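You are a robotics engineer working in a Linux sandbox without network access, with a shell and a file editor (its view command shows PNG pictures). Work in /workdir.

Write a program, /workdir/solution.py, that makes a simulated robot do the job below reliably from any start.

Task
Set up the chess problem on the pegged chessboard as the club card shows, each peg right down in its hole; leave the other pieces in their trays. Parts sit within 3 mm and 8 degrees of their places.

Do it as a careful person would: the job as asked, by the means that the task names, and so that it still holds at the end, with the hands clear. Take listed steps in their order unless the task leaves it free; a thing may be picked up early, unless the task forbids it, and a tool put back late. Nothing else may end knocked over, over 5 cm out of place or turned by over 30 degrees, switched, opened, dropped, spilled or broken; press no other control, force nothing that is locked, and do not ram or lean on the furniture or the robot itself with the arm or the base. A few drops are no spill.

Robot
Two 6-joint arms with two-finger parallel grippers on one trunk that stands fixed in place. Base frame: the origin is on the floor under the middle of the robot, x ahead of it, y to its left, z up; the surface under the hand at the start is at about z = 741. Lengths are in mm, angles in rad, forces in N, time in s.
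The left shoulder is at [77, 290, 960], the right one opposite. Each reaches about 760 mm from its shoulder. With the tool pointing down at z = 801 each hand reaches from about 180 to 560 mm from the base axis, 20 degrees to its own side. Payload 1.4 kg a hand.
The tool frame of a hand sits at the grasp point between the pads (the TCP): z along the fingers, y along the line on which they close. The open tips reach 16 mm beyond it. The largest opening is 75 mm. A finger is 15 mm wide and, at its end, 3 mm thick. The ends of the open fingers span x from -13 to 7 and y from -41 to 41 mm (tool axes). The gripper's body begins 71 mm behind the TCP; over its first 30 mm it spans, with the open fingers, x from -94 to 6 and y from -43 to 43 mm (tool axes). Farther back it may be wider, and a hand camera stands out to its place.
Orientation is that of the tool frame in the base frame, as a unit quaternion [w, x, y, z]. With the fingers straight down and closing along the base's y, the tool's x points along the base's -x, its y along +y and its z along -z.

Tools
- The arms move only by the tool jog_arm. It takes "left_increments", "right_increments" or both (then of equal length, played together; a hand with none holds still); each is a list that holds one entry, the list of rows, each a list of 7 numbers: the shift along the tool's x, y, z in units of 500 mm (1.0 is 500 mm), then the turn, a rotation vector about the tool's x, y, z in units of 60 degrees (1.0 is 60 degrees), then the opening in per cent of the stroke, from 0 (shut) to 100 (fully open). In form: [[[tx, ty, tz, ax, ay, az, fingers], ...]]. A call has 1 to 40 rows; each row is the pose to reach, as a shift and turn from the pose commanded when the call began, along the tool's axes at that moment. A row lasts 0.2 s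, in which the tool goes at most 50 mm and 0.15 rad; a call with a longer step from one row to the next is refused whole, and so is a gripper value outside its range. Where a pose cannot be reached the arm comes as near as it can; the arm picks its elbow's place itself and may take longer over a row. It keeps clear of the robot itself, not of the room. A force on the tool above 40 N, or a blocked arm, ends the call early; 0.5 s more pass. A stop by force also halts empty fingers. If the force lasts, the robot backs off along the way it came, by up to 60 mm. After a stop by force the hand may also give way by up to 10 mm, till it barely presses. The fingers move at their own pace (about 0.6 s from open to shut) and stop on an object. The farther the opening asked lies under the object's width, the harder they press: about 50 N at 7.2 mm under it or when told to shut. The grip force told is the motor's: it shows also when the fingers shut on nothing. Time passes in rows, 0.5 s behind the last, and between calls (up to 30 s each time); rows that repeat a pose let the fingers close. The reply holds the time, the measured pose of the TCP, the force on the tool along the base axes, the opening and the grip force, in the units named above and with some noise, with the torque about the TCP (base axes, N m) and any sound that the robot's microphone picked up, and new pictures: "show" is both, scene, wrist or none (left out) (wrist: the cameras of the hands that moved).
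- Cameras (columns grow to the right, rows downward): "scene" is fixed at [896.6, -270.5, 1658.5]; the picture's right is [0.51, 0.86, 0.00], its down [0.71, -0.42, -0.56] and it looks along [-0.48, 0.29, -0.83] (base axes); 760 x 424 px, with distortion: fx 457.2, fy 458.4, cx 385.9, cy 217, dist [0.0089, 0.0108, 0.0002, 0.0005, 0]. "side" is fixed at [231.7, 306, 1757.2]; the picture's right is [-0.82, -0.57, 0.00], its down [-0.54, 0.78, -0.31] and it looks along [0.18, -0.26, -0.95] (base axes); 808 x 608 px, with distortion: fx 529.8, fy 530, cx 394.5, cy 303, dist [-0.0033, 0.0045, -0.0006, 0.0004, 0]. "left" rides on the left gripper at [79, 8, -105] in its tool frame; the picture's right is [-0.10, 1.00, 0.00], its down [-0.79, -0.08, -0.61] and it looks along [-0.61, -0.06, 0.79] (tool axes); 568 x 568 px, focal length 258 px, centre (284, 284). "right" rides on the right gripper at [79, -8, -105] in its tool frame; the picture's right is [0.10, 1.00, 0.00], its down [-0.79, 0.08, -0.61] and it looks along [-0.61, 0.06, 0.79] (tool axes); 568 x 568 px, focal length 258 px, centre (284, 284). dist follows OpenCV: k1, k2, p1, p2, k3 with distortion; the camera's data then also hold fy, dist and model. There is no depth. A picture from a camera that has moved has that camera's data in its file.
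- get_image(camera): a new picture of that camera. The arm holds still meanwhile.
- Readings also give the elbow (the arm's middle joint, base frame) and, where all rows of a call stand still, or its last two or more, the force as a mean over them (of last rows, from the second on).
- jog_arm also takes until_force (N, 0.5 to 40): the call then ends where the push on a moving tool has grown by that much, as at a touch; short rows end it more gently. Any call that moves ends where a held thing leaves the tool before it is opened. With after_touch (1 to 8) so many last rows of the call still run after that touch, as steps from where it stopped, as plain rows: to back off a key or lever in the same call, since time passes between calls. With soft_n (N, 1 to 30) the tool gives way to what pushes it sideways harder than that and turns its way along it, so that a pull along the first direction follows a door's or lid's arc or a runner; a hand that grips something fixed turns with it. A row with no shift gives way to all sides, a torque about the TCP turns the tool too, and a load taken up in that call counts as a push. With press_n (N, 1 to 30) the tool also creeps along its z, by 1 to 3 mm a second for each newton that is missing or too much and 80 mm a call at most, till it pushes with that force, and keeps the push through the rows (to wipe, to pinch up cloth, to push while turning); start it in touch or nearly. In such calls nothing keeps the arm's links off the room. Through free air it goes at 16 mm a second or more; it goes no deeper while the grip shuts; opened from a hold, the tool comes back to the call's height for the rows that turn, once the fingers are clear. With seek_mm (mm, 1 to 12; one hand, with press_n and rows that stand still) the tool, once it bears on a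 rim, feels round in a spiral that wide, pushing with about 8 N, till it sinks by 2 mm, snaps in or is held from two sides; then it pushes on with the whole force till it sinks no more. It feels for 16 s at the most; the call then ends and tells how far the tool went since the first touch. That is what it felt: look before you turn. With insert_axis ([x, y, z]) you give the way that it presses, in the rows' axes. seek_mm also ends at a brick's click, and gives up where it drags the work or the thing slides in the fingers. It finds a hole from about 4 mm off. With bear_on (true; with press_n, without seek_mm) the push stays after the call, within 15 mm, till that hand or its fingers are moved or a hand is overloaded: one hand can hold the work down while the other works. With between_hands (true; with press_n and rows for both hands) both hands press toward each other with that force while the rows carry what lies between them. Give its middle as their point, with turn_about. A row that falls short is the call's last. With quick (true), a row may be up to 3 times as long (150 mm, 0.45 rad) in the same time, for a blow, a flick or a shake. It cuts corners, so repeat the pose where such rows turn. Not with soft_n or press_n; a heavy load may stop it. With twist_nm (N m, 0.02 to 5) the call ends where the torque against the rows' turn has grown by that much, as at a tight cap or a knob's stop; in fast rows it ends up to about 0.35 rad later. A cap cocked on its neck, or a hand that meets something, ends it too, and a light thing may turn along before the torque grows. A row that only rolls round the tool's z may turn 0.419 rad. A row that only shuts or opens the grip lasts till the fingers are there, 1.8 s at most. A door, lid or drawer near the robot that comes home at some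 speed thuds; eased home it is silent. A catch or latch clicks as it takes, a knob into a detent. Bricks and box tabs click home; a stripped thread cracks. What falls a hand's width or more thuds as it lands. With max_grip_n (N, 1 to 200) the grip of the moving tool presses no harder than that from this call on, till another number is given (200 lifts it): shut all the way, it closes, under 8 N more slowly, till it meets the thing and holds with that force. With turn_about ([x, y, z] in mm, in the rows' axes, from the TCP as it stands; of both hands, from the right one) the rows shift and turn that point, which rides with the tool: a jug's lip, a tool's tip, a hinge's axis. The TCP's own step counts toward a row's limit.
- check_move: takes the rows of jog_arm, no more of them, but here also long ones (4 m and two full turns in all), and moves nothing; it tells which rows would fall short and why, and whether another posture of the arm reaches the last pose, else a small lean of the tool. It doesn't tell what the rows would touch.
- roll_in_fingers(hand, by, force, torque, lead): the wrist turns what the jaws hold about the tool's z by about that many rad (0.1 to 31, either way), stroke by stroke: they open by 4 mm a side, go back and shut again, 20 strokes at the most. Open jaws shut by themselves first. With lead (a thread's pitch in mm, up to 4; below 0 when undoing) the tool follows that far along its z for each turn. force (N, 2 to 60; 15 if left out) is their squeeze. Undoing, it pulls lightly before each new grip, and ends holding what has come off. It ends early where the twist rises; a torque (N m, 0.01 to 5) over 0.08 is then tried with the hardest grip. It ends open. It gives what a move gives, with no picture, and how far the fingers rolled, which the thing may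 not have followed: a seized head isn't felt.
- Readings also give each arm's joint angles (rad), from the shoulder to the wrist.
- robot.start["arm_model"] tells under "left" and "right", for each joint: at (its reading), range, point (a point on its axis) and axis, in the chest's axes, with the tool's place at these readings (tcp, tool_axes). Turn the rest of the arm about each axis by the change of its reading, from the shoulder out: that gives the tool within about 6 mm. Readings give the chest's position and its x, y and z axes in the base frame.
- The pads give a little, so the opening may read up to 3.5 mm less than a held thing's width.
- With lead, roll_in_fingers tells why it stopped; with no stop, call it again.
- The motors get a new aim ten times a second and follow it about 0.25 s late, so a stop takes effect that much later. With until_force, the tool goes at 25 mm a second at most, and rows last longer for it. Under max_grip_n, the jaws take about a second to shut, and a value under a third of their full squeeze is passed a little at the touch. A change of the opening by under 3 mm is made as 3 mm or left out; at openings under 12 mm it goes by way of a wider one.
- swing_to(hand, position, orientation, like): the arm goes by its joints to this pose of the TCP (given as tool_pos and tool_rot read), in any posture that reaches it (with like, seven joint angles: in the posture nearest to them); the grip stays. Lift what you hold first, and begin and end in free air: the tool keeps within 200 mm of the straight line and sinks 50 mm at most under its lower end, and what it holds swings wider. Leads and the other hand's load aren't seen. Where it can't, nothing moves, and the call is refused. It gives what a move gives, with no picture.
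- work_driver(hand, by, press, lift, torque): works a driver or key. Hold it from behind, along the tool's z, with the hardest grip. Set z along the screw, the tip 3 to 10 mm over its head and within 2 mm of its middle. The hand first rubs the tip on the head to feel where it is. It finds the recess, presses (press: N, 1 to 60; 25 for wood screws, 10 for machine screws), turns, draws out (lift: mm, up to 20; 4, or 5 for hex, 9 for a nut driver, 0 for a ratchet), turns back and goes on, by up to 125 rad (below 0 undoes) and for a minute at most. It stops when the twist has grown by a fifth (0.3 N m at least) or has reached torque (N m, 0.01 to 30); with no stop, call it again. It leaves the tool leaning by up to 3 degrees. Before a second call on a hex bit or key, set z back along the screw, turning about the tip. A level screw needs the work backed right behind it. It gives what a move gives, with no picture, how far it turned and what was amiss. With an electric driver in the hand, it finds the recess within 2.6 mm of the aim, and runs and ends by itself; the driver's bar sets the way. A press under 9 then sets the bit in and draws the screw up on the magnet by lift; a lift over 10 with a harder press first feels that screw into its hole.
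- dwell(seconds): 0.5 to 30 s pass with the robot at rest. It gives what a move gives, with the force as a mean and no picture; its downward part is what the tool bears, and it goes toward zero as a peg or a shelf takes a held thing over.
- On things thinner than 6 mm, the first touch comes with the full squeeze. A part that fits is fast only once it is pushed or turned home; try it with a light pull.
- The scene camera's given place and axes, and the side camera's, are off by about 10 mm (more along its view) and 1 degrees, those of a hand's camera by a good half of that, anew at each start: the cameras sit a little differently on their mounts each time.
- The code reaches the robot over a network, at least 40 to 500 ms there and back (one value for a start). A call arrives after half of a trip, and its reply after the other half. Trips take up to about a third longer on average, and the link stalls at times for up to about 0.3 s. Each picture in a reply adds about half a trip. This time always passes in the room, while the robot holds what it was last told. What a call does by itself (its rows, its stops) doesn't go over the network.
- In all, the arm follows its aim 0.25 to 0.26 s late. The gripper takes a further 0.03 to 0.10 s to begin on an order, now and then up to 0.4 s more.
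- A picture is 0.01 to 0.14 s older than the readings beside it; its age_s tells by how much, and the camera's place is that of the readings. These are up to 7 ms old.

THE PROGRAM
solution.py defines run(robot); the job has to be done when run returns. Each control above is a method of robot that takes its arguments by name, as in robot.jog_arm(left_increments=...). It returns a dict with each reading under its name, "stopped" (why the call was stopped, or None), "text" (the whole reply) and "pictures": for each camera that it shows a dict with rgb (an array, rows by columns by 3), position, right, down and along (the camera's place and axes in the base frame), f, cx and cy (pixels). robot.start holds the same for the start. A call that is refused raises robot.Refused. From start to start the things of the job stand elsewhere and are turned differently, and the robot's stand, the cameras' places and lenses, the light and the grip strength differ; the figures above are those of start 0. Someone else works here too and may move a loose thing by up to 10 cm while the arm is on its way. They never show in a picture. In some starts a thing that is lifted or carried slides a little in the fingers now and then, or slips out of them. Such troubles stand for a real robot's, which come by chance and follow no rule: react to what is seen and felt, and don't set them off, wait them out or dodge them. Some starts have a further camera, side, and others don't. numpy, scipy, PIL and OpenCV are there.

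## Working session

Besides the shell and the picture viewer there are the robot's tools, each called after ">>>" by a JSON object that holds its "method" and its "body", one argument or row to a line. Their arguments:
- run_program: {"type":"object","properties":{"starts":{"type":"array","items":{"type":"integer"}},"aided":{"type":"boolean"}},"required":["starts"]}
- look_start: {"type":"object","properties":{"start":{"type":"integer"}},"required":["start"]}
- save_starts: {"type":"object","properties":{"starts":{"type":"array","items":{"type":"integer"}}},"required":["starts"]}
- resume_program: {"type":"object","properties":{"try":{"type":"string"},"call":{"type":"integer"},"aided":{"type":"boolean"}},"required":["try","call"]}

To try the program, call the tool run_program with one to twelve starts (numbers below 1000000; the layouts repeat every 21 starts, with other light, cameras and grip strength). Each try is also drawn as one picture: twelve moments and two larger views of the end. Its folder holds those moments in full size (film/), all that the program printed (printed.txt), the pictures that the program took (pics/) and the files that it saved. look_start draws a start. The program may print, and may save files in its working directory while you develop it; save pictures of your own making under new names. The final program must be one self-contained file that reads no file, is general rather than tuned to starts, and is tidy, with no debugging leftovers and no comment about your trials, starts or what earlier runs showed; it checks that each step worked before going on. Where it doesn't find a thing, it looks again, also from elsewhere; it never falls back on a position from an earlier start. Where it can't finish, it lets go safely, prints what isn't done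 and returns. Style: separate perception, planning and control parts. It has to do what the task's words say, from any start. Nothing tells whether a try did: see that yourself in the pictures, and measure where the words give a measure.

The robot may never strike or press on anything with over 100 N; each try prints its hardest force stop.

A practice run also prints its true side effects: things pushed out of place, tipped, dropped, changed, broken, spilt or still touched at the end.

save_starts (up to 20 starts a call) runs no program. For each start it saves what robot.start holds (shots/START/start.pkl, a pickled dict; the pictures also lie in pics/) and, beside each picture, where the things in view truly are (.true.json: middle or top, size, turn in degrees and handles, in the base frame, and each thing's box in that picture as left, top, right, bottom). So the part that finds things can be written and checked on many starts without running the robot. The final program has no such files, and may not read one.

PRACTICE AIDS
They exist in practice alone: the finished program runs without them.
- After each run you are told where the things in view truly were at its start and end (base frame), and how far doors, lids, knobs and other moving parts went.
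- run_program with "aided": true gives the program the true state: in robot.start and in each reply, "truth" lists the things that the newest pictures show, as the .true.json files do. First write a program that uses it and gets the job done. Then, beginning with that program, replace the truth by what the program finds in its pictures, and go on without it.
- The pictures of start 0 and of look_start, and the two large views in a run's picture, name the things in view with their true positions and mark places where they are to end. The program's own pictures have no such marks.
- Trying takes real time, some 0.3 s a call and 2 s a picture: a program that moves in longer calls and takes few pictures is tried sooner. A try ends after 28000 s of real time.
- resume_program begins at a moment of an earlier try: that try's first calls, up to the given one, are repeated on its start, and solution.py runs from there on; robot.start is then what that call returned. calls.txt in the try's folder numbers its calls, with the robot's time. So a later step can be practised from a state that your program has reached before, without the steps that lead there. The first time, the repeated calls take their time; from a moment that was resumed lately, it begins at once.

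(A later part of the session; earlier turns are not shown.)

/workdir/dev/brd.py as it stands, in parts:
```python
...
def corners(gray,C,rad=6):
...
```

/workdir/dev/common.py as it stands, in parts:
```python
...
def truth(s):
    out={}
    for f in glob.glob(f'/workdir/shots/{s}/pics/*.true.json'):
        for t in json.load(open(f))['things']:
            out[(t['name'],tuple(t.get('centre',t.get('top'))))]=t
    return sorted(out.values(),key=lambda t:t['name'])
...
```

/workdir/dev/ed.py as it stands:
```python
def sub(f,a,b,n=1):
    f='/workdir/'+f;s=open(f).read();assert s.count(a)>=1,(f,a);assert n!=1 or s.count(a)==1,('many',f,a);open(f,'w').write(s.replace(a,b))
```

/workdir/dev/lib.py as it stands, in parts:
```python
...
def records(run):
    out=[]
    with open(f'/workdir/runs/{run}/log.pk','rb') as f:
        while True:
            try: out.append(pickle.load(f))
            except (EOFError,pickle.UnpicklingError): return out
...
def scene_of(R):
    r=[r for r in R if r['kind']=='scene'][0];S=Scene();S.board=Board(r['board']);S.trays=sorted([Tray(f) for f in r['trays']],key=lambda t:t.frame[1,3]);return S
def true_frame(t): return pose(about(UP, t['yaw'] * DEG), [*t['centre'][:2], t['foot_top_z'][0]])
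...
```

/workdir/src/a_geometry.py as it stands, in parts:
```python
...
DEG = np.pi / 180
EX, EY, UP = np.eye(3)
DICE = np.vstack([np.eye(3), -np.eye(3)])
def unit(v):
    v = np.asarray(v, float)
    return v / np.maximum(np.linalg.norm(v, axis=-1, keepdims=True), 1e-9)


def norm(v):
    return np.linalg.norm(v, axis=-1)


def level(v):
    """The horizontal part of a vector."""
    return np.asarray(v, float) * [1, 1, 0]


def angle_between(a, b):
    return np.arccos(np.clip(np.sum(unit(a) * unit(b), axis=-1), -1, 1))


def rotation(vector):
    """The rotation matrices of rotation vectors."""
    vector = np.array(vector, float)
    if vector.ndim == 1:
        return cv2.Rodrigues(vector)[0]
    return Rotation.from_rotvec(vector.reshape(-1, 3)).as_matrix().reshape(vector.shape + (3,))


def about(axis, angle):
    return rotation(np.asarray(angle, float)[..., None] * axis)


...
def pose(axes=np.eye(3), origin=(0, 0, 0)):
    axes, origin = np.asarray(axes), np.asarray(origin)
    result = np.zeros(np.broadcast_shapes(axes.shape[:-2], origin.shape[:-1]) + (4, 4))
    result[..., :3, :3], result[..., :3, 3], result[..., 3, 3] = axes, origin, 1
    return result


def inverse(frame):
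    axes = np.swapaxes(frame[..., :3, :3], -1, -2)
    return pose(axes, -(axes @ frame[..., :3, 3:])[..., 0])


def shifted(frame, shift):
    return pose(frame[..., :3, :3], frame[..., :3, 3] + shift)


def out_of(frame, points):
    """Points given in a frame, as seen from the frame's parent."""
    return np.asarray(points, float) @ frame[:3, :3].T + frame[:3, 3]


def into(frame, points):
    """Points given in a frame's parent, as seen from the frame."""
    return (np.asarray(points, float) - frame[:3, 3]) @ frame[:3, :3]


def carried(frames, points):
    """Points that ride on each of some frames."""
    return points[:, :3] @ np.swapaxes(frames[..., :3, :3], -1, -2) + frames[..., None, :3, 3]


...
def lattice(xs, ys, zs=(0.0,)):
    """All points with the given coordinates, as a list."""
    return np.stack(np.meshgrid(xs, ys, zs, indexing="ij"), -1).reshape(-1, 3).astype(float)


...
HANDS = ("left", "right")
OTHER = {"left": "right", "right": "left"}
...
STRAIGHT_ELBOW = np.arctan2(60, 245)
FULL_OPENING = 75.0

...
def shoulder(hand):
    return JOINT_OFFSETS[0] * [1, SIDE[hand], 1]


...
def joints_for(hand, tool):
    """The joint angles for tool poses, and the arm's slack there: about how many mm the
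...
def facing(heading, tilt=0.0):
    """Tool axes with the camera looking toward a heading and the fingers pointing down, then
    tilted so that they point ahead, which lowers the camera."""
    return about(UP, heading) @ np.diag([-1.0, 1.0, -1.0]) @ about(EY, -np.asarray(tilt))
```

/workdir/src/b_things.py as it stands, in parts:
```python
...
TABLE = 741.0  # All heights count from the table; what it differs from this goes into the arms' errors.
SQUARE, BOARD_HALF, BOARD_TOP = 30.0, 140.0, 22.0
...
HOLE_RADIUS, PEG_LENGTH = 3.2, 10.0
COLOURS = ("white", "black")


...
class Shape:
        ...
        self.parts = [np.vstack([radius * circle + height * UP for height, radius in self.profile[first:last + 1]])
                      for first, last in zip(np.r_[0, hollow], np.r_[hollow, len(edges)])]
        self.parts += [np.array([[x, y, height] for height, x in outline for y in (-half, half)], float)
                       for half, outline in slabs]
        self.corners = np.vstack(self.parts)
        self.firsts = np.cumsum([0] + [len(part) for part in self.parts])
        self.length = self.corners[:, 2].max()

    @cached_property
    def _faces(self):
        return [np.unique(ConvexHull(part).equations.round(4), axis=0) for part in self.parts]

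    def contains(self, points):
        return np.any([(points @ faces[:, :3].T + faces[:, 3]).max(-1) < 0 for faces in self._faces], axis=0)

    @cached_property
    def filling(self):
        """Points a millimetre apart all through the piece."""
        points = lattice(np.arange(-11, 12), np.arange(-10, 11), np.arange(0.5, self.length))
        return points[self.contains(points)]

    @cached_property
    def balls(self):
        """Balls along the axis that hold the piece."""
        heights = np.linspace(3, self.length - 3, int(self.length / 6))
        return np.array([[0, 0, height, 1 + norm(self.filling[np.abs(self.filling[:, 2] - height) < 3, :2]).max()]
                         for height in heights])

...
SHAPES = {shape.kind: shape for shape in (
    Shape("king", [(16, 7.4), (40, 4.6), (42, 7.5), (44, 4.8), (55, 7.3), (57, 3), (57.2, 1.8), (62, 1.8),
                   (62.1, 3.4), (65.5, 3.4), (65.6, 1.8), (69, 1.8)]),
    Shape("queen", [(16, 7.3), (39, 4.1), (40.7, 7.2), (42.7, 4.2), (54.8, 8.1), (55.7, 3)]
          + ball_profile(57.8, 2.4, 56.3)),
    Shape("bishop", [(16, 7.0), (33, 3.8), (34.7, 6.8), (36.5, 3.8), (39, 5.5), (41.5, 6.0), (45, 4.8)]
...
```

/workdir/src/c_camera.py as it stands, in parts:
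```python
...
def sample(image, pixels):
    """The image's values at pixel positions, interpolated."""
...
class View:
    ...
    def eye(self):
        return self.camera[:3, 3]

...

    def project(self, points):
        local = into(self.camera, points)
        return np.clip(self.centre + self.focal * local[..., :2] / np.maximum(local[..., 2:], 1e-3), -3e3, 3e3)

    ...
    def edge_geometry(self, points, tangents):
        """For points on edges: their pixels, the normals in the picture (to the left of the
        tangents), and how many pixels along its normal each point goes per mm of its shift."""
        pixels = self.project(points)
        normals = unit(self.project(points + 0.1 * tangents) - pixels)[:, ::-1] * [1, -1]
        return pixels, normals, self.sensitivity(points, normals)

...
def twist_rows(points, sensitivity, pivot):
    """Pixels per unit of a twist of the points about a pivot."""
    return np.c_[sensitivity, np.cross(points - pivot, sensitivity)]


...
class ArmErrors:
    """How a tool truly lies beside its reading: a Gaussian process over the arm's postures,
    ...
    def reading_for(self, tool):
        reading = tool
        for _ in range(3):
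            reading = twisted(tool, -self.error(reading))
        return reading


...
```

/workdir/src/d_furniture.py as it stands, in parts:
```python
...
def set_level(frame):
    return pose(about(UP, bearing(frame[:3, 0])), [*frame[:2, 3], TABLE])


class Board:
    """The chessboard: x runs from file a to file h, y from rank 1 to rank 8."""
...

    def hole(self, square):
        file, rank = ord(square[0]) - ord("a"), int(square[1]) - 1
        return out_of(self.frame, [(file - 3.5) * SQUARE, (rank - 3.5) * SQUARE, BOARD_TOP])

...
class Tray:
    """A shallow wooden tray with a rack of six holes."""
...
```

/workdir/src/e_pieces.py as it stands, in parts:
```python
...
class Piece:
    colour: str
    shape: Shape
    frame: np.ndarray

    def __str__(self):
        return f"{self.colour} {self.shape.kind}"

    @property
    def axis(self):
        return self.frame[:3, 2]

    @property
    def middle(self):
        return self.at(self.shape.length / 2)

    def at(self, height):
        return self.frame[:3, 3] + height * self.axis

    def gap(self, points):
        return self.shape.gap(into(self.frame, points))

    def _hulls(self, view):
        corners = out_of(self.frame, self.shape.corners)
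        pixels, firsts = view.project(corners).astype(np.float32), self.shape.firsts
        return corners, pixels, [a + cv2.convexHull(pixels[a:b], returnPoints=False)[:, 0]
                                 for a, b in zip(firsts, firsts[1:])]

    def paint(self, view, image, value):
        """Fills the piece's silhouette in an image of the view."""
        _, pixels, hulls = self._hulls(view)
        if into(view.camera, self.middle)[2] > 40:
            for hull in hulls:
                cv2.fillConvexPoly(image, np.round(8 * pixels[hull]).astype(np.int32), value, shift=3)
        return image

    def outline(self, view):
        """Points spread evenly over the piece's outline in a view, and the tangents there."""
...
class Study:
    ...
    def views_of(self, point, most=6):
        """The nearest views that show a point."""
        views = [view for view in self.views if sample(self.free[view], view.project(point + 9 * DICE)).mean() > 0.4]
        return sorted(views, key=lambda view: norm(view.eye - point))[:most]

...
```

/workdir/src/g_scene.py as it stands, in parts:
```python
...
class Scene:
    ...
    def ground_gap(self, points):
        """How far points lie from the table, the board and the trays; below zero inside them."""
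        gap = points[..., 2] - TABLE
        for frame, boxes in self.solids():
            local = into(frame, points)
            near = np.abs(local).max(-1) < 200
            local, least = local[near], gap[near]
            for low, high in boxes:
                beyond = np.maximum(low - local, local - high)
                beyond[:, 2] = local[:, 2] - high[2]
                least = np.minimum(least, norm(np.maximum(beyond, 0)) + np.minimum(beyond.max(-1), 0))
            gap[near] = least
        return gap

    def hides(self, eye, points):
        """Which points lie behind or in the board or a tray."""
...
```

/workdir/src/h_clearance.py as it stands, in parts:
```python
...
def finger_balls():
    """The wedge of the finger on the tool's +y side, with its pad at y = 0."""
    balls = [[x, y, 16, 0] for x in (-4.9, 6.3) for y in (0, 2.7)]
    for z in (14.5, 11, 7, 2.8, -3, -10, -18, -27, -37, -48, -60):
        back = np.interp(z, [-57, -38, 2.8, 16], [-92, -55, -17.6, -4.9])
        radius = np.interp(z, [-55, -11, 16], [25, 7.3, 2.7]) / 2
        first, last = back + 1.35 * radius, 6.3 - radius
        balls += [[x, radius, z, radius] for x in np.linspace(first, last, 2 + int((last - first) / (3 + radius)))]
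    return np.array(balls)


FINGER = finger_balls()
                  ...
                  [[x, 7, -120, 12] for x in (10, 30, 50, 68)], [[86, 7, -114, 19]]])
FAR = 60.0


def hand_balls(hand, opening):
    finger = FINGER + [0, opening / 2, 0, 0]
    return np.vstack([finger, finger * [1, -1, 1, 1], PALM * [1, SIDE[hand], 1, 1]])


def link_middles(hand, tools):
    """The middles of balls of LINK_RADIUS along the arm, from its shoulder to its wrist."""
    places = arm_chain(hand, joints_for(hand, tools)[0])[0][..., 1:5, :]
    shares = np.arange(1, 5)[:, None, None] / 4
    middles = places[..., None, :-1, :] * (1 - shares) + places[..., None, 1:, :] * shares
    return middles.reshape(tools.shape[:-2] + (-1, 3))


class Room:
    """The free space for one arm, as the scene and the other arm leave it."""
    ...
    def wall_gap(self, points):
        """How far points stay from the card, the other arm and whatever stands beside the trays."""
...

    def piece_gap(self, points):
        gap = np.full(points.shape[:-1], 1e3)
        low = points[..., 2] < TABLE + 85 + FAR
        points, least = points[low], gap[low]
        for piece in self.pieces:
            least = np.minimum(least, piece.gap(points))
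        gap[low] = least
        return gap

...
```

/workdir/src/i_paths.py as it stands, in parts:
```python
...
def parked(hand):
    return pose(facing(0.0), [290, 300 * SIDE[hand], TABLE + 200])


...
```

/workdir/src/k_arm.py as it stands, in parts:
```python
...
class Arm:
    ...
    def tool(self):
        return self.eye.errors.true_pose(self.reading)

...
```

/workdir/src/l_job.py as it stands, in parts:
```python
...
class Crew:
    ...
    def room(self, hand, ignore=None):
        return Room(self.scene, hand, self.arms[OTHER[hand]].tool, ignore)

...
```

View /workdir/v/a.png

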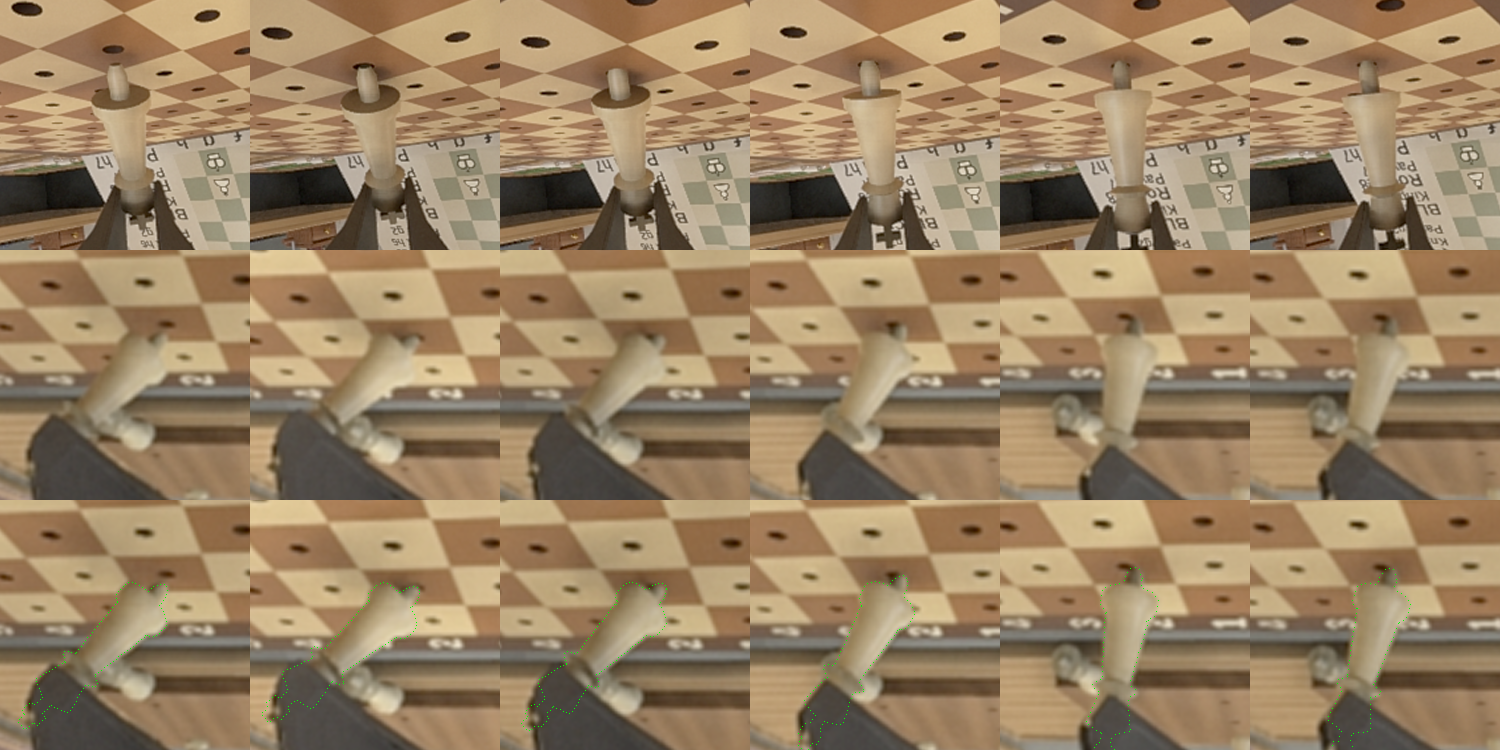

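```bash
cd /workdir/dev; python - <<'P'
s=open('../src/h_clearance.py').read()
a=s.index('    def piece_gap');
s=s[:a]+'''    def piece_gap(self, points, radii):
        flat, radii = points.reshape(-1, 3), np.broadcast_to(radii, points.shape[:-1]).ravel()
        gap = np.full(len(flat), 1e3)
        for piece in self.pieces:
            near = np.flatnonzero(cdist([piece.middle], flat)[0] < radii + piece.shape.length / 2 + 35)
            gap[near] = np.minimum(gap[near], piece.gap(flat[near]))
        return gap.reshape(points.shape[:-1])

    def gaps(self, tools, balls):
        """For tool poses: how far each ball on the tool stays from the ground, and from all else."""
        points, radii = carried(tools, balls), balls[:, 3]
        links = self.wall_gap(link_middles(self.hand, tools)[..., 1::3, :]).min(-1, keepdims=True)
        rest = np.minimum(self.piece_gap(points, radii), self.wall_gap(points)) - radii
        return self.scene.ground_gap(points) - radii, np.minimum(rest, links - self.LINK_RADIUS)

    def gap(self, tools, balls):
        return np.minimum(*self.gaps(tools, balls)).min(-1)

    def risk(self, tools, balls):
        """How tight it is for a body on the tool. The fingertips' place is known best, so they
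        may come nearest to things."""
        ground, rest = self.gaps(tools, balls)
        doubt = np.minimum(np.hypot(balls[:, 0], balls[:, 2] - FINGERTIP) / 90, 1)
        return (0.7 * shortfall(ground, 4 * doubt, 1 + 13 * doubt).max(-1)
                + 1.5 * shortfall(rest, 2.5 + 3 * doubt, 8 + 10 * doubt).max(-1))


def shortfall(value, needed, wanted):
    """Zero from the wanted value on, one at the needed value, infinite below it."""
    return np.where(value < needed, np.inf, np.clip((wanted - value) / (wanted - needed), 0, 1)**2)
'''
s=s.replace('FAR = 60.0\n','')
s=s.replace('''def hand_balls(hand, opening):
    finger = FINGER + [0, opening / 2, 0, 0]
''','''def hand_balls(hand, *openings):
    finger = np.vstack([FINGER + [0, opening / 2, 0, 0] for opening in openings])
''').replace('[[x, y, 16, 0]','[[x, y, FINGERTIP, 0]')
open('../src/h_clearance.py','w').write(s)
from ed import sub
sub('src/a_geometry.py','FULL_OPENING = 75.0','FULL_OPENING, FINGERTIP = 75.0, 16.0')
sub('src/g_scene.py','near = np.abs(local).max(-1) < 200','near = (np.abs(local[..., 0]) < 190) & (np.abs(local[..., 1]) < 205) & (local[..., 2] < 100)')
sub('src/e_pieces.py','''    def at(self, height):
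        return self.frame[:3, 3] + height * self.axis
''','''    @property
    def upright(self):
        return self.axis[2] > np.cos(25 * DEG)

    def at(self, height):
        return self.frame[:3, 3] + np.multiply.outer(height, self.axis)
''')
P
cat > ../src/j_grasps.py <<'P'
# ======================================================================================
# Planning: grips, and the stops of a piece on its way to its square.
#
# A grip is known by its height on the piece and by its angle: the tool's tilt at which the
# held piece is upright. Far squares are reached only with a large tilt, and a lying piece
# can seldom be taken at such an angle. So it may have to be stood in a spare hole and
# gripped anew there, and before that to be laid down on the table another way round.
# ======================================================================================

GRIP_HEIGHTS = {"king": (54, 41, 26), "queen": (53.5, 40, 26), "bishop": (41, 34, 26),
                "rook": (40, 35, 26), "pawn": (33, 30, 27), "knight": (35, 30, 25)}
GRIP_ANGLES = np.arange(-160, 161, 4) * DEG
GRIP_DEPTHS = {11.0: 0.0, 7.0: 0.03, 5.5: 0.1, 4.0: 0.3}  # From the fingertips, with their risks.
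LEEWAYS = {9.0: 0.0, 6.0: 0.15, 3.5: 0.5}  # Between each open pad and the piece, with their risks.
MOST_LEAN = 25 * DEG


def lean_risk(shape, lean):
    """The risk of setting a leaning peg into its hole and letting it swing upright in the fingers."""
    most = MOST_LEAN if shape.round else MOST_LEAN / 2
    return 1.2 * shortfall(-np.abs(lean), -most, -3 * DEG)


def pad_points(axes, depth):
    """Where on the pads (tool frame) to hold a piece: near their lowest corner."""
    inset = min(depth, 8.0)
    x = np.interp(axes[..., 2, 0], [-0.35, 0.35], [6.3 - inset, -4.9 + 0.42 * inset])
    return np.multiply.outer(x, EX) + (FINGERTIP - depth) * UP


def beyond_pad(points):
    """How far points (tool frame) lie outside the pads' outline."""
    x, z = points[..., 0], points[..., 2] - FINGERTIP
    return np.maximum(np.maximum(z, x - 6.3), 0.69 * z - 0.72 * (x + 4.9))


def resting_axes(piece):
    """The piece's axes; if it lies, rolled so that y is level."""
    if piece.upright:
        return piece.frame[:3, :3]
    across = unit(np.cross(UP, piece.axis) + 1e-6 * piece.frame[:3, 1])
    return np.c_[np.cross(across, piece.axis), across, piece.axis]


def standing_in(piece, hole):
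    return replace(piece, frame=pose(origin=hole - PEG_LENGTH * UP))


def lying_at(piece, spot, heading):
    axes = about(UP, heading) @ about(EY, piece.shape.resting_tilt) @ about(UP, np.pi / 2)
    frame = pose(axes, spot - axes[:, 2] * piece.shape.length / 2)
    return replace(piece, frame=shifted(frame, UP * (spot[2] - out_of(frame, piece.shape.corners)[:, 2].min())))


@dataclass
class Hold:
    """A way for a hand to take a piece."""
    hand: str
    tool: np.ndarray  # In the piece's frame.
    height: float
    opening: float


class Holds:
    """For one hand and one pose of a piece: the safest tool pose for each grip, and its risk.
    A piece that is only thought to be there may be turned about its axis at will."""

    def __init__(self, room, errors, piece, real):
        self.room, self.errors, self.piece, self.real = room, errors, piece, real
        self.heights = GRIP_HEIGHTS[piece.shape.kind]
        self.risk = np.full((len(self.heights), len(GRIP_ANGLES)), np.inf)
        self.tools, self.openings = np.zeros(self.risk.shape + (4, 4)), np.zeros(self.risk.shape)
        if norm(level(piece.middle - shoulder(room.hand))) < 760:
            for row, skew in itertools.product(range(len(self.heights)), (0, 15, -15, 30, -30, 45, -45)):
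                if skew == 0 or (real and not piece.upright):
                    self._try(row, skew * DEG)

    def _orientations(self, skew):
        """Tool axes with the fingers pointing downward, each with its column, roll and risk."""
        rolls, risks = np.arange(0, 360, 12) * DEG, np.zeros(30)
        if not self.piece.upright:
            aside = np.array([0, 7, -7, 14, -14] if self.real else [0]) * DEG
            rolls, risks = np.r_[aside, aside + np.pi], np.tile(0.8 * (aside / (14 * DEG))**2, 2)
        which, columns = np.indices((len(rolls), len(GRIP_ANGLES))).reshape(2, -1)
        axes = resting_axes(self.piece) @ about(EX, skew) @ facing(rolls[which], GRIP_ANGLES[columns])
        risks = risks[which] + (skew / (30 * DEG))**2
        if self.real and not self.piece.shape.round:
            off_flank = np.arccos(np.abs(unit(level(axes[:, :, 1] @ self.piece.frame[:3, :3]))[:, 1]).clip(0, 1))
            risks += np.interp(off_flank / DEG, [0, 25, 45, 70, 90], [0, 0.15, 1.0, 0.4, 0.3])
        downward = axes[:, 2, 2] < -0.5
        return axes[downward], columns[downward], risks[downward]

    def _try(self, row, skew):
        piece, height = self.piece, self.heights[row]
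        axes, columns, risks = self._orientations(skew)
        width = piece.shape.width_at(height)
        for depth, depth_risk in GRIP_DEPTHS.items():
            tools = pose(axes, piece.at(height) - (axes @ pad_points(axes, depth)[..., None])[..., 0])
            foot = carried(inverse(tools), piece.at([15.0])) + np.cross(piece.axis @ axes, EY)[:, None] * [[-6], [6]]
            basic = risks + 0.3 * row + depth_risk + shortfall(beyond_pad(foot).min(1), 0.5, 2.5)
            basic += reach_risk(self.room.hand, self.errors, tools)
            for leeway, leeway_risk in LEEWAYS.items():
                opening = width / np.cos(skew) + 24 * abs(np.tan(skew)) + 2 * leeway
                self._rate(row, columns, tools, basic + leeway_risk, opening, width)

    def _rate(self, row, columns, tools, basic, opening, width):
        """Enters the tool poses that beat their column's best, trying the likeliest first."""
        order = np.lexsort((basic, columns))
        ranks = np.arange(len(order)) - np.searchsorted(columns[order], columns[order])
        for batch in (order[ranks < 2], order[ranks >= 2]):
            batch = batch[basic[batch] < self.risk[row, columns[batch]] - 0.02]
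            tips = carried(tools[batch], lattice([-4.9, 6.3], np.array([-1, 1]) * (opening / 2 + 3), [FINGERTIP]))
            batch = batch[self.room.scene.ground_gap(tips).min(1) > 0]
            if len(batch):
                fingers = hand_balls(self.room.hand, opening)[:2 * len(FINGER)]
                leeway = (self.piece.gap(carried(tools[batch], fingers)) - fingers[:, 3]).min(1)
                risks = basic[batch] + 0.3 * shortfall(leeway, 1.5, 4.0)
                risks += self.room.risk(tools[batch], hand_balls(self.room.hand, opening + 2.5, width))
                for k, risk in zip(batch, risks):
                    if risk < self.risk[row, columns[k]]:
                        cell = row, columns[k]
                        self.risk[cell], self.tools[cell], self.openings[cell] = risk, tools[k], opening

    @cached_property
    def putting_risk(self):
        """The risk of bringing the piece into this pose, for each grip that it comes in."""
        risk = self.risk - 0.3 * np.arange(len(self.heights))[:, None]
        if self.piece.upright:
            risk[0] = (risk[0] + lean_risk(self.piece.shape, GRIP_ANGLES[:, None] - GRIP_ANGLES)).min(1)
        return risk

    def hold(self, cell):
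        return Hold(self.room.hand, inverse(self.piece.frame) @ self.tools[cell], self.heights[cell[0]],
                    self.openings[cell])


def reach_risk(hand, errors, tools):
    """The risk of nearing the arm's limits, and a little for a wrist that is turned far."""
    joints, slack = joints_for(hand, tools)
    near = slack > -60
    if near.any():
        slack[near] = joints_for(hand, errors.reading_for(tools[near]))[1]
    return shortfall(slack, 7, 40) + 0.03 * joints[:, 5]**2


@dataclass
class Route:
    """The next move of a piece, to a hole or onto the table, and the risk of its whole way."""
    risk: float = np.inf
    hold: Hold = None
    stop: Piece = None


class Router:
    """Finds the safest way of one piece to a hole, with up to two stops between."""

    MOVE_RISK = 1.0

    def __init__(self, scene, errors, piece):
        self.scene, self.errors, self.piece = scene, errors, piece
        self.rooms = {hand: Room(scene, hand, parked(OTHER[hand]), piece) for hand in HANDS}
        self.tables = {}

    def holds(self, stop, hand):
        if (stop, hand) not in self.tables:
            self.tables[stop, hand] = Holds(self.rooms[hand], self.errors[hand], stop, stop is self.piece)
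        return self.tables[stop, hand]

    def onward(self, start, goals):
        """The best move from one pose to any of some others, each given with the risk left there."""
        best = Route()
        for hand, (goal, rest) in itertools.product(HANDS, sorted(goals.items(), key=lambda entry: entry[1])):
            taking = self.holds(start, hand)
            if taking.risk.min() + self.MOVE_RISK + rest < best.risk:
                risks = taking.risk + self.holds(goal, hand).putting_risk + self.MOVE_RISK + rest
                if risks.min() < best.risk:
                    best = Route(risks.min(), taking.hold(np.unravel_index(risks.argmin(), risks.shape)), goal)
        return best

    def _is_free(self, spot, radius):
        return all(norm(level(other.middle - spot)) > radius for other in self.rooms["left"].pieces)

    @cached_property
    def spare_holes(self):
        """The piece stood in some free holes along the board's near edge."""
        holes = sorted(map(self.scene.board.hole, SQUARES), key=lambda hole: hole @ self.scene.board.away)[:8]
        holes = np.array(sorted(holes, key=lambda hole: hole[1]))[[0, 2, 5, 7]]
        holes = np.vstack([holes, holes + 2 * SQUARE * self.scene.board.away])
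        return [standing_in(self.piece, hole) for hole in holes if self._is_free(hole, 50)]

    @cached_property
    def table_spots(self):
        """The piece laid on the table in front of the board, in several places and directions."""
        board = self.scene.board
        spots = [board.frame[:3, 3] - (BOARD_HALF + 85) * board.away + aside * np.cross(UP, board.away)
                 for aside in (-70, 70)]
        return [lying_at(self.piece, spot, heading * DEG) for spot in spots if self._is_free(spot, 85)
                for heading in range(0, 360, 30)]

    def route_to(self, goals):
        """The best route to any of some poses."""
        goals = dict.fromkeys(goals, 0.0)
        best = self.onward(self.piece, goals)
        least = min(self.holds(self.piece, hand).risk.min() for hand in HANDS) + 2 * self.MOVE_RISK
        for stops in (self.spare_holes, self.table_spots):
            if best.risk > least:
                goals.update({stop: self.onward(stop, goals).risk for stop in stops if stop not in goals})
                best = self.onward(self.piece, goals)
            least += 0.7
        return best
P
python - <<'P'
from ed import sub
sub('src/b_things.py','''    @cached_property
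    def _distances''','''    @cached_property
    def resting_tilt(self):
        """How far the axis is from the vertical when the piece lies on its flank."""
        head = self.corners[self.corners[:, 2] > 25]
        return np.pi / 2 + np.arctan((9.5 - head[:, 1]) / (head[:, 2] - 14)).min()

    def width_at(self, height):
        """The width that pads meet round a height."""
        return 2 * norm(self.filling[np.abs(self.filling[:, 2] - height) < 6, :2]).max()

    @cached_property
    def _distances''')
sub('src/b_things.py','''COLOURS = ("white", "black")''','''COLOURS = ("white", "black")
SQUARES = [file + rank for file in "abcdefgh" for rank in "12345678"]''')
sub('src/d_furniture.py','''    def hole(self, square):''','''    @property
    def away(self):
        """The direction along the board's edges that leads away from the robot."""
        return max(DICE @ self.frame[:3, :3].T, key=lambda way: way[0])

    def hole(self, square):''')
P
cat > g1.py <<'P'
"planner statistics on true layouts"
from lib import *
PROBLEM=[('white','king','g1'),('white','queen','d5'),('white','knight','h6'),('white','pawn','g2'),('black','king','h8'),('black','rook','e8'),('black','pawn','g7'),('black','pawn','h7')]
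def true_scene(s):
    T=truth(s);S=Scene();b=[t for t in T if 'chessboard' in t['name']][0];dz=TABLE-b['foot_top_z'][0]
    S.board=Board(set_level(true_frame(b)));S.trays=[Tray(set_level(true_frame(t))) for t in T if 'chessmen' in t['name']]
    for t in T:
        if ' pegged ' in t['name']:
            col,_,k=t['name'].split();sh=SHAPES[k];A=about(UP,t['yaw']*DEG)@about(EX,t['tilt']*DEG)
            p=Piece(col,sh,pose(A,np.array(t['centre'])+dz*UP-A[:,2]*sh.length/2))
            if t['tilt']>30:
                best=None
                for d in [0]+list(range(10,360,10))*(abs(t['tilt']*DEG-sh.resting_tilt)>2*DEG):
                    B=about(UP,d*DEG)@A;F=pose(B,p.middle-B[:,2]*sh.length/2);g=S.ground_gap(out_of(F,sh.filling));h=sh.filling[:,2]
                    e=abs(g[h<20].min()-.5)+abs(g[h>=20].min()-.5)
                    if best is None or e<best[0]-.3:best=e,F
                p.frame=best[1];p.frame=shifted(p.frame,UP*np.clip(-S.ground_gap(out_of(p.frame,sh.corners)).min(),-1.5,1.5))
            S.pieces.append(p)
    return S
def desc(p,r):
    if r.hold is None:return 'NONE'
    T=p.frame@r.hold.tool;A=T[:3,:3];sk=np.degrees(np.arcsin(A[:,1]@p.axis));ro=np.degrees(np.arcsin(A[2,1]))
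    return f"{r.hold.hand[0]}{-np.degrees(np.arcsin(A[2,0])):.0f}"+(f'k{sk:.0f}' if abs(sk)>3 else '')+(f'o{ro:.0f}' if abs(ro)>3 else '')+(f's{r.hold.height}' if r.hold.height!=GRIP_HEIGHTS[p.shape.kind][0] else '')+('H' if r.stop.upright else 'T')
if __name__=='__main__':
  E={h:ArmErrors(h) for h in HANDS}
  for s in map(int,sys.argv[1:]):
    S=true_scene(s);t0=time.time();o=[];done=[];n=0
    for col,k,sq in sorted(PROBLEM,key=lambda e:-S.board.hole(e[2])@S.board.away):
        p=[p for p in S.pieces if str(p)==col+' '+k and p not in done][0];done.append(p);d=[];goal=standing_in(p,S.board.hole(sq))
        for i in range(4):
            r=Router(S,E,p).route_to([goal]);d.append((f'{r.risk:.1f} ' if i==0 else '')+desc(p,r));n+=1
            if r.hold is None or r.stop is goal:break
            p.frame=r.stop.frame
        p.frame=goal.frame;o.append(f"{sq}[{' '.join(d)}]")
    print(s,f'{time.time()-t0:.0f}s n={n}',*o,flush=True)
P
export OMP_NUM_THREADS=1 OPENBLAS_NUM_THREADS=1; python g1.py 0 1 2 & python g1.py 3 4 13; wait
```

```text
Traceback (most recent call last):
  File "/workdir/dev/g1.py", line 27, in <module>
    S=true_scene(s);t0=time.time();o=[];done=[];n=0
  File "/workdir/dev/g1.py", line 13, in true_scene
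    for d in [0]+list(range(10,360,10))*(abs(t['tilt']*DEG-sh.resting_tilt)>2*DEG):
                 ~~~~~~~~~~~~~~~~~~~~~~^^~~~~~~~~~~~~~~~~~~~~~~~~~~~~~~~~~~~~~~~~~
TypeError: can't multiply sequence by non-int of type 'numpy.bool'
Traceback (most recent call last):
  File "/workdir/dev/g1.py", line 27, in <module>
    S=true_scene(s);t0=time.time();o=[];done=[];n=0
  File "/workdir/dev/g1.py", line 13, in true_scene
    for d in [0]+list(range(10,360,10))*(abs(t['tilt']*DEG-sh.resting_tilt)>2*DEG):
                 ~~~~~~~~~~~~~~~~~~~~~~^^~~~~~~~~~~~~~~~~~~~~~~~~~~~~~~~~~~~~~~~~~
TypeError: can't multiply sequence by non-int of type 'numpy.bool'
```

```bash
cd /workdir/dev; sed -i "s/))\*(abs(t\['tilt'\]/))*int(abs(t['tilt']/" g1.py; export OMP_NUM_THREADS=1 OPENBLAS_NUM_THREADS=1; python -c "
from lib import *
print({k:(round(s.resting_tilt/DEG),[round(s.width_at(h),1) for h in GRIP_HEIGHTS[k]]) for k,s in SHAPES.items()})"; python g1.py 0 1 2 & python g1.py 3 4 13; wait
```

```text
{'king': (93, [np.float64(14.1), np.float64(13.4), np.float64(13.4)]), 'queen': (92, [np.float64(16.0), np.float64(13.4), np.float64(12.8)]), 'bishop': (97, [np.float64(12.0), np.float64(12.8), np.float64(12.2)]), 'rook': (93, [np.float64(16.1), np.float64(16.1), np.float64(14.0)]), 'pawn': (100, [np.float64(11.7), np.float64(11.7), np.float64(11.7)]), 'knight': (99, [np.float64(19.0), np.float64(19.0), np.float64(15.2)])}
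0 11s n=9 h8[inf NONE] e8[1.2 r56H] g7[1.0 r48H] h7[1.2 r48H] h6[inf NONE] d5[2.8 l23s40T l-32H] g2[1.0 l52H] g1[1.6 l25H]
1 17s n=10 h8[3.1 r39k15T r-33H] e8[1.2 r56H] g7[1.0 r48H] h7[1.3 r48H] h6[3.9 l45k-15s30H r56H] d5[2.2 l37H] g2[1.0 l52H] g1[1.2 l-18H]
3 29s n=13 h6[3.8 l19T l-35H] h8[3.0 r37s41H l60H] h7[3.1 r52H l48H] g1[1.0 l56H] g2[1.0 l48H] g7[2.0 r48H l48H] e8[3.4 r8o7T l-33H] d5[1.5 l40k15H]
2 14s n=9 e8[1.3 l47H] h8[inf NONE] g7[1.0 l48H] h7[1.3 r48H] h6[2.8 l-3H] d5[3.1 l36k-15T l-32H] g2[1.0 l52H] g1[2.3 l45k15H]
4 15s n=9 d5[1.4 l44H] e8[2.9 r6s26T r-33H] g2[1.0 l-8H] g1[1.5 l-33H] g7[1.0 r52H] h8[1.0 r60H] h6[inf NONE] h7[1.7 r32H]
13 19s n=11 e8[1.4 r-32k-15H] h8[3.1 r39k-15T r-33H] h7[1.0 r52H] g7[1.3 r36H] h6[2.1 r49H] d5[5.0 l43k-45o-6H r56H] g2[2.9 l-0T l-32H] g1[1.3 l44H]
```

```bash
cd /workdir/dev; cat > g2.py <<'P'
from g1 import *
E={h:ArmErrors(h) for h in HANDS}
for s in range(21):
    S=true_scene(s)
    for p in S.pieces:
        if (p.colour,p.shape.kind) not in [e[:2] for e in PROBLEM]:continue
        R=Router(S,E,p);r=min(R.holds(p,h).risk.min() for h in HANDS)
        if r>1.0:
            h='left' if p.colour=='white' else 'right';t=min(S.trays,key=lambda t:norm(t.frame[:3,3]-p.middle));d=level(p.middle-shoulder(h))
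            keep=S.pieces;S.pieces=[p];r2=Router(S,E,p).holds(p,h).risk.min();S.pieces=keep
            print(s,p,f'{r:.1f} alone {r2:.1f} out {norm(d):.0f} off {np.degrees(angle_between(level(p.axis),d)):.0f} tray tip',into(t.frame,p.at(0)).round(),'top',into(t.frame,p.at(p.shape.length)).round())
P
export OMP_NUM_THREADS=1 OPENBLAS_NUM_THREADS=1; python g2.py
```

```text
0 black king inf alone inf out 415 off 6 tray tip [101. -85.  15.] top [ 99. -16.  12.]
0 white knight inf alone inf out 601 off 89 tray tip [-81.  42.  16.] top [-35.  57.  10.]
1 white knight 1.5 alone 1.5 out 533 off 93 tray tip [-47.  63.  16.] top [ 2. 65. 10.]
2 black king inf alone inf out 488 off 165 tray tip [110.   6.  15.] top [ 96. -62.  12.]
3 black rook 1.1 alone 1.1 out 451 off 13 tray tip [  91. -115.   15.] top [111. -73.  13.]
4 white knight inf alone inf out 451 off 178 tray tip [100.  13.  16.] top [100. -35.  10.]
5 white knight 3.0 alone 0.9 out 623 off 176 tray tip [-73.  63.  10.] top [-58.  20.  28.]
5 white queen 1.6 alone 1.6 out 625 off 67 tray tip [50. 71. 15.] top [-9. 79. 13.]
6 white knight inf alone inf out 473 off 4 tray tip [107. -59.  16.] top [100. -11.  10.]
8 black king 3.2 alone 1.7 out 622 off 66 tray tip [-4. 93. 15.] top [-70. 112.  12.]
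8 white king 2.1 alone 2.1 out 441 off 106 tray tip [ -96. -113.   15.] top [ -28. -108.   12.]
8 white knight 1.9 alone 1.5 out 582 off 60 tray tip [-7. 37. 16.] top [31. 67. 10.]
8 white queen inf alone inf out 488 off 176 tray tip [98. -6. 15.] top [101. -66.  13.]
9 white knight 3.4 alone 3.4 out 574 off 8 tray tip [-128.    6.   26.] top [-143.   47.    5.]
9 white pawn 1.1 alone 1.1 out 356 off 125 tray tip [  89. -117.   17.] top [  61. -144.   10.]
10 black king inf alone inf out 596 off 95 tray tip [-32.  49.  15.] top [36. 45. 12.]
10 black rook 1.3 alone 1.3 out 440 off 92 tray tip [ -81. -117.   15.] top [ -35. -112.   13.]
10 white knight 1.0 alone 0.5 out 556 off 54 tray tip [-586.   45.   13.] top [-546.   72.    8.]
11 white knight 1.4 alone 1.4 out 591 off 55 tray tip [75. 95. 16.] top [ 32. 116.  10.]
12 black king 1.2 alone 1.2 out 650 off 48 tray tip [714.  60.  13.] top [660. 104.  10.]
13 white queen 3.2 alone 3.0 out 645 off 104 tray tip [-606.  114.   14.] top [-550.   92.   11.]
14 black king 1.1 alone 1.0 out 508 off 156 tray tip [132.   4.  27.] top [138. -61.   5.]
16 black king inf alone inf out 494 off 164 tray tip [-101.    1.   15.] top [-103.  -68.   12.]
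16 black rook 1.6 alone 1.6 out 431 off 23 tray tip [-109. -123.   15.] top [-104.  -78.   13.]
17 white knight 1.7 alone 1.7 out 554 off 99 tray tip [-5. 64. 16.] top [43. 69. 10.]
17 white queen 1.1 alone 1.1 out 567 off 85 tray tip [-85.  40.  15.] top [-32.  68.  13.]
18 white knight 3.7 alone 0.7 out 613 off 6 tray tip [-31.  36.  16.] top [-37.  84.  10.]
19 black king inf alone inf out 487 off 166 tray tip [109.  21.  15.] top [ 96. -46.  12.]
19 black pawn inf alone inf out 550 off 58 tray tip [-148.  -34.   12.] top [-186.  -34.    5.]
19 white knight 1.6 alone 1.1 out 639 off 127 tray tip [-710.   89.   14.] top [-664.   75.    9.]
20 white knight 2.9 alone 2.9 out 571 off 87 tray tip [106.  62.  16.] top [58. 71. 10.]
```

```bash
cd /workdir/dev; python - <<'P'
from ed import sub
# --- views: other things in front
sub('src/c_camera.py','''    def project(self, points):
        local''','''    def block(self, balls):
        """Masks what lies behind some balls."""
        depths = into(self.camera, balls[:, :3])[:, 2]
        balls = balls[depths > balls[:, 3] + 5]
        for rim in self.project(balls[:, None, :3] + balls[:, None, 3:] * BALL_CORNERS):
            cv2.fillConvexPoly(self.unmasked, cv2.convexHull(np.round(rim).astype(np.int32)), 0)

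    def project(self, points):
        local''')
sub('src/a_geometry.py','''# ======================================================================================
# The robot's build.''','''BALL_CORNERS = unit(lattice(*[[-1, 0, 1]] * 3))

# ======================================================================================
# The robot's build.''')
sub('src/e_pieces.py','''    def gap(self, points):
        return self.shape.gap(into(self.frame, points))
''','''    def gap(self, points):
        return self.shape.gap(into(self.frame, points))

    def turned(self, turn, pivot):
        return replace(self, frame=pose(turn, pivot - turn @ pivot) @ self.frame)

    def sits_in(self, hole):
        foot = self.at(PEG_LENGTH) - hole
        return norm(foot[:2]) < 2.5 and abs(foot[2]) < 2.0 and self.axis[2] > np.cos(6 * DEG)
''')
s=open('../src/e_pieces.py').read()
s+='''

class Tracker:
    """Follows a piece whose pose is nearly known by its edges alone, whatever lies behind it."""

    STEPS = np.arange(-20, 20.1, 0.5)
    TRIALS = np.vstack([np.zeros(6), np.random.default_rng(0).normal(size=(2500, 6))])
    GOOD_FIT = 0.42

    def __init__(self, scene, views, piece):
        self.scene, self.free = scene, {}
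        for view in views:
            taken = np.zeros_like(view.unmasked)
            for other in scene.pieces:
                if norm(other.middle - view.eye) < norm(piece.middle - view.eye) - 5:
                    other.paint(view, taken, 1)
            self.free[view] = view.unmasked * (1 - cv2.dilate(taken, np.ones((5, 5), np.uint8)))

    def _across_outline(self, piece, pivot):
        """Rows for the piece's twist about a pivot, and the strength of edges across its outline."""
        rows, strengths = [], []
        for view, free in self.free.items():
            points, tangents = piece.outline(view)
            keep = (sample(free, view.project(points)) > 0) & ~self.scene.hides(view.eye, points)
            pixels, normals, sensitivity = view.edge_geometry(points[keep], tangents[keep])
            pixels = pixels[:, None] + self.STEPS[:, None] * normals[:, None]
            rise = sample(view.colour, pixels + normals[:, None]) - sample(view.colour, pixels - normals[:, None])
            if piece.colour == "black":
                rise = np.maximum(rise, -0.2 * rise)
            rows.append(twist_rows(points[keep], sensitivity, pivot))
            strengths.append(np.maximum(norm(rise) - 4, 0) * sample(free, pixels))
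        return np.vstack(rows), np.vstack(strengths)

    def follow(self, piece, pivot, axes, spreads):
        """The piece as it is seen, and the share of its outline that lies on edges. It may have
        shifted along and turned about some axes through a pivot, each by about its spread."""
        ways = np.kron(np.eye(2), axes) * spreads
        if piece.shape.round:
            ways[3:] -= np.outer(piece.axis, piece.axis) @ ways[3:]
        seen, change = piece, np.zeros(6)
        for scatter in (1.0, 0.4, 0.15, 0, 0, 0):
            rows, strengths = self._across_outline(seen, pivot + ways[:3] @ change)
            rows, each = rows @ ways, np.arange(len(rows))
            if len(rows) < 15:
                return piece, 0.0
            if scatter:
                trials = scatter * self.TRIALS
                worth = ndimage.gaussian_filter1d(strengths / (strengths + 25), 1 + 2 * scatter)
                steps = np.clip(2 * (trials @ rows.T - self.STEPS[0]) + 0.5, 0, len(self.STEPS) - 1).astype(int)
                change = change + trials[np.argmax(worth[each, steps].mean(1) - 0.003 * norm(change + trials)**2)]
            else:
                nearby = strengths * np.exp(-(self.STEPS / 1.8)**4)
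                peaks = np.maximum(nearby - 0.7 * nearby.max(1, keepdims=True), 1e-6)
                miss, strength = peaks @ self.STEPS / peaks.sum(1), np.minimum(nearby.max(1) / 18, 1)
                weighted = rows.T * strength / (1 + (miss / 0.7)**2)
                change = change + np.linalg.solve(weighted @ rows + 20 * np.eye(6), weighted @ miss - 4 * change)
            twist = ways @ change
            seen = piece.turned(rotation(twist[3:]), pivot)
            seen.frame = shifted(seen.frame, twist[:3])
        return seen, np.sum(strength * np.exp(-(miss / 0.8)**2)) / (len(miss) + 10)
'''
open('../src/e_pieces.py','w').write(s)
P
cat > k1.py <<'P'
"tracker test on recorded in-hand fits"
from lib import *
rng=np.random.default_rng(1)
for run in sys.argv[1:]:
    R=records(run);S=scene_of(R);V={v.n:v for v in views_of(R)}
    for r in R:
        if r['kind']=='fit' and len(r['views'])==2:
            p=Piece(r['piece'][0],SHAPES[r['piece'][1]],r['piece'][2]);v,w=[V[n] for n in r['views']]
            b=hand_balls(v.hand,v.opening);w.block(np.c_[carried(v.tool,b),b[:,3]+2])
            piv=p.at(GRIP_HEIGHTS[p.shape.kind][0]);A=v.tool[:3,:3];sp=np.array([2.5,1,2.5,3*DEG,7*DEG,3*DEG]);t0=time.time()
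            T=Tracker(S,[v,w],p);q0,a0=T.follow(p,piv,A,sp);t=time.time()-t0;o=[]
            for k in range(8):
                d=np.kron(np.eye(2),A)@(sp*rng.normal(size=6)*1.3);q=p.turned(rotation(d[3:]),piv);q.frame=shifted(q.frame,d[:3]);q,a=T.follow(q,piv+d[:3],A,sp);o.append(f'{norm(q.at(0)-q0.at(0)):.1f}/{a:.2f}')
            f=[T.follow(replace(p,frame=shifted(p.frame,d)),piv+d,A,sp)[1] for d in (A[:,1]*30,-A[:,1]*30+30*EX,-30*EX,45*EY)]
            print(r['views'],f'{t:.2f}s',(q0.at(0)-p.at(0)).round(1),f'{a0:.2f}',*o,'false',np.round(f,2))
P
export OMP_NUM_THREADS=1 OPENBLAS_NUM_THREADS=1; python k1.py 010_start0 012_start0
```

```text
[75, 77] 0.02s [ 0.2 -0.   0. ] 0.75 0.2/0.73 0.2/0.74 0.1/0.75 0.4/0.74 1.2/0.44 0.9/0.64 0.3/0.73 0.1/0.74 false [0.25 0.26 0.21 0.22]
[82, 83] 0.02s [0.2 0.  0. ] 0.75 0.2/0.72 0.4/0.74 0.1/0.75 0.2/0.74 0.4/0.73 0.3/0.75 0.1/0.75 0.6/0.69 false [0.23 0.21 0.19 0.21]
[85, 86] 0.02s [ 0.2 -0.   0. ] 0.75 0.4/0.75 0.5/0.69 0.5/0.73 0.4/0.74 20.1/0.26 0.1/0.74 0.1/0.75 0.2/0.73 false [0.22 0.23 0.21 0.2 ]
[89, 90] 0.02s [0.3 0.1 0.1] 0.75 0.3/0.74 0.6/0.72 0.4/0.73 1.1/0.66 0.1/0.75 0.4/0.73 0.9/0.67 0.2/0.76 false [0.22 0.18 0.2  0.22]
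[93, 94] 0.02s [ 0.5  0.  -0. ] 0.75 1.3/0.65 0.6/0.74 0.6/0.77 0.3/0.75 0.3/0.77 0.9/0.75 0.1/0.75 0.7/0.75 false [0.18 0.22 0.16 0.21]
[97, 98] 0.02s [0.3 0.  0.1] 0.77 1.4/0.66 0.3/0.77 0.9/0.76 1.4/0.77 0.4/0.74 1.6/0.71 1.2/0.74 0.7/0.78 false [0.22 0.23 0.2  0.19]
[71, 72] 0.02s [-0.1 -0.   0.1] 0.67 0.9/0.53 0.6/0.57 0.2/0.67 8.6/0.46 0.2/0.65 5.1/0.42 0.7/0.60 0.2/0.63 false [0.32 0.38 0.33 0.33]
[76, 77] 0.02s [ 0.   0.  -0.1] 0.63 1.7/0.50 2.2/0.47 13.9/0.43 3.8/0.46 0.3/0.62 10.1/0.49 13.2/0.48 0.3/0.64 false [0.4  0.35 0.33 0.37]
[82, 83] 0.02s [ 0.2 -0.1 -0. ] 0.62 0.1/0.66 0.4/0.62 0.6/0.62 22.4/0.41 2.2/0.53 7.6/0.52 0.2/0.65 10.3/0.51 false [0.35 0.4  0.34 0.35]
[85, 86] 0.02s [ 0. -0. -0.] 0.65 0.6/0.62 19.8/0.43 22.8/0.45 0.1/0.66 22.5/0.41 0.2/0.64 0.3/0.63 0.2/0.65 false [0.36 0.38 0.32 0.32]
[88, 89] 0.02s [-0.1  0.1  0. ] 0.67 26.3/0.43 0.4/0.65 14.9/0.38 2.3/0.60 0.2/0.66 8.1/0.46 6.2/0.48 7.6/0.39 false [0.31 0.37 0.31 0.28]
[91, 92] 0.02s [-0.2  0.2  0.1] 0.66 1.1/0.54 1.1/0.65 0.9/0.66 0.6/0.67 0.8/0.65 0.4/0.67 0.3/0.66 0.8/0.53 false [0.34 0.33 0.28 0.26]
[94, 95] 0.02s [ 0.1 -0.1 -0. ] 0.68 6.1/0.39 14.3/0.40 8.7/0.42 5.1/0.46 2.1/0.59 22.3/0.43 0.4/0.69 3.9/0.42 false [0.28 0.32 0.25 0.3 ]
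[101, 102] 0.02s [-0.4  0.2  0. ] 0.68 5.6/0.42 1.3/0.53 0.7/0.65 17.0/0.48 0.1/0.68 0.5/0.66 14.3/0.42 10.0/0.44 false [0.33 0.32 0.24 0.28]
```

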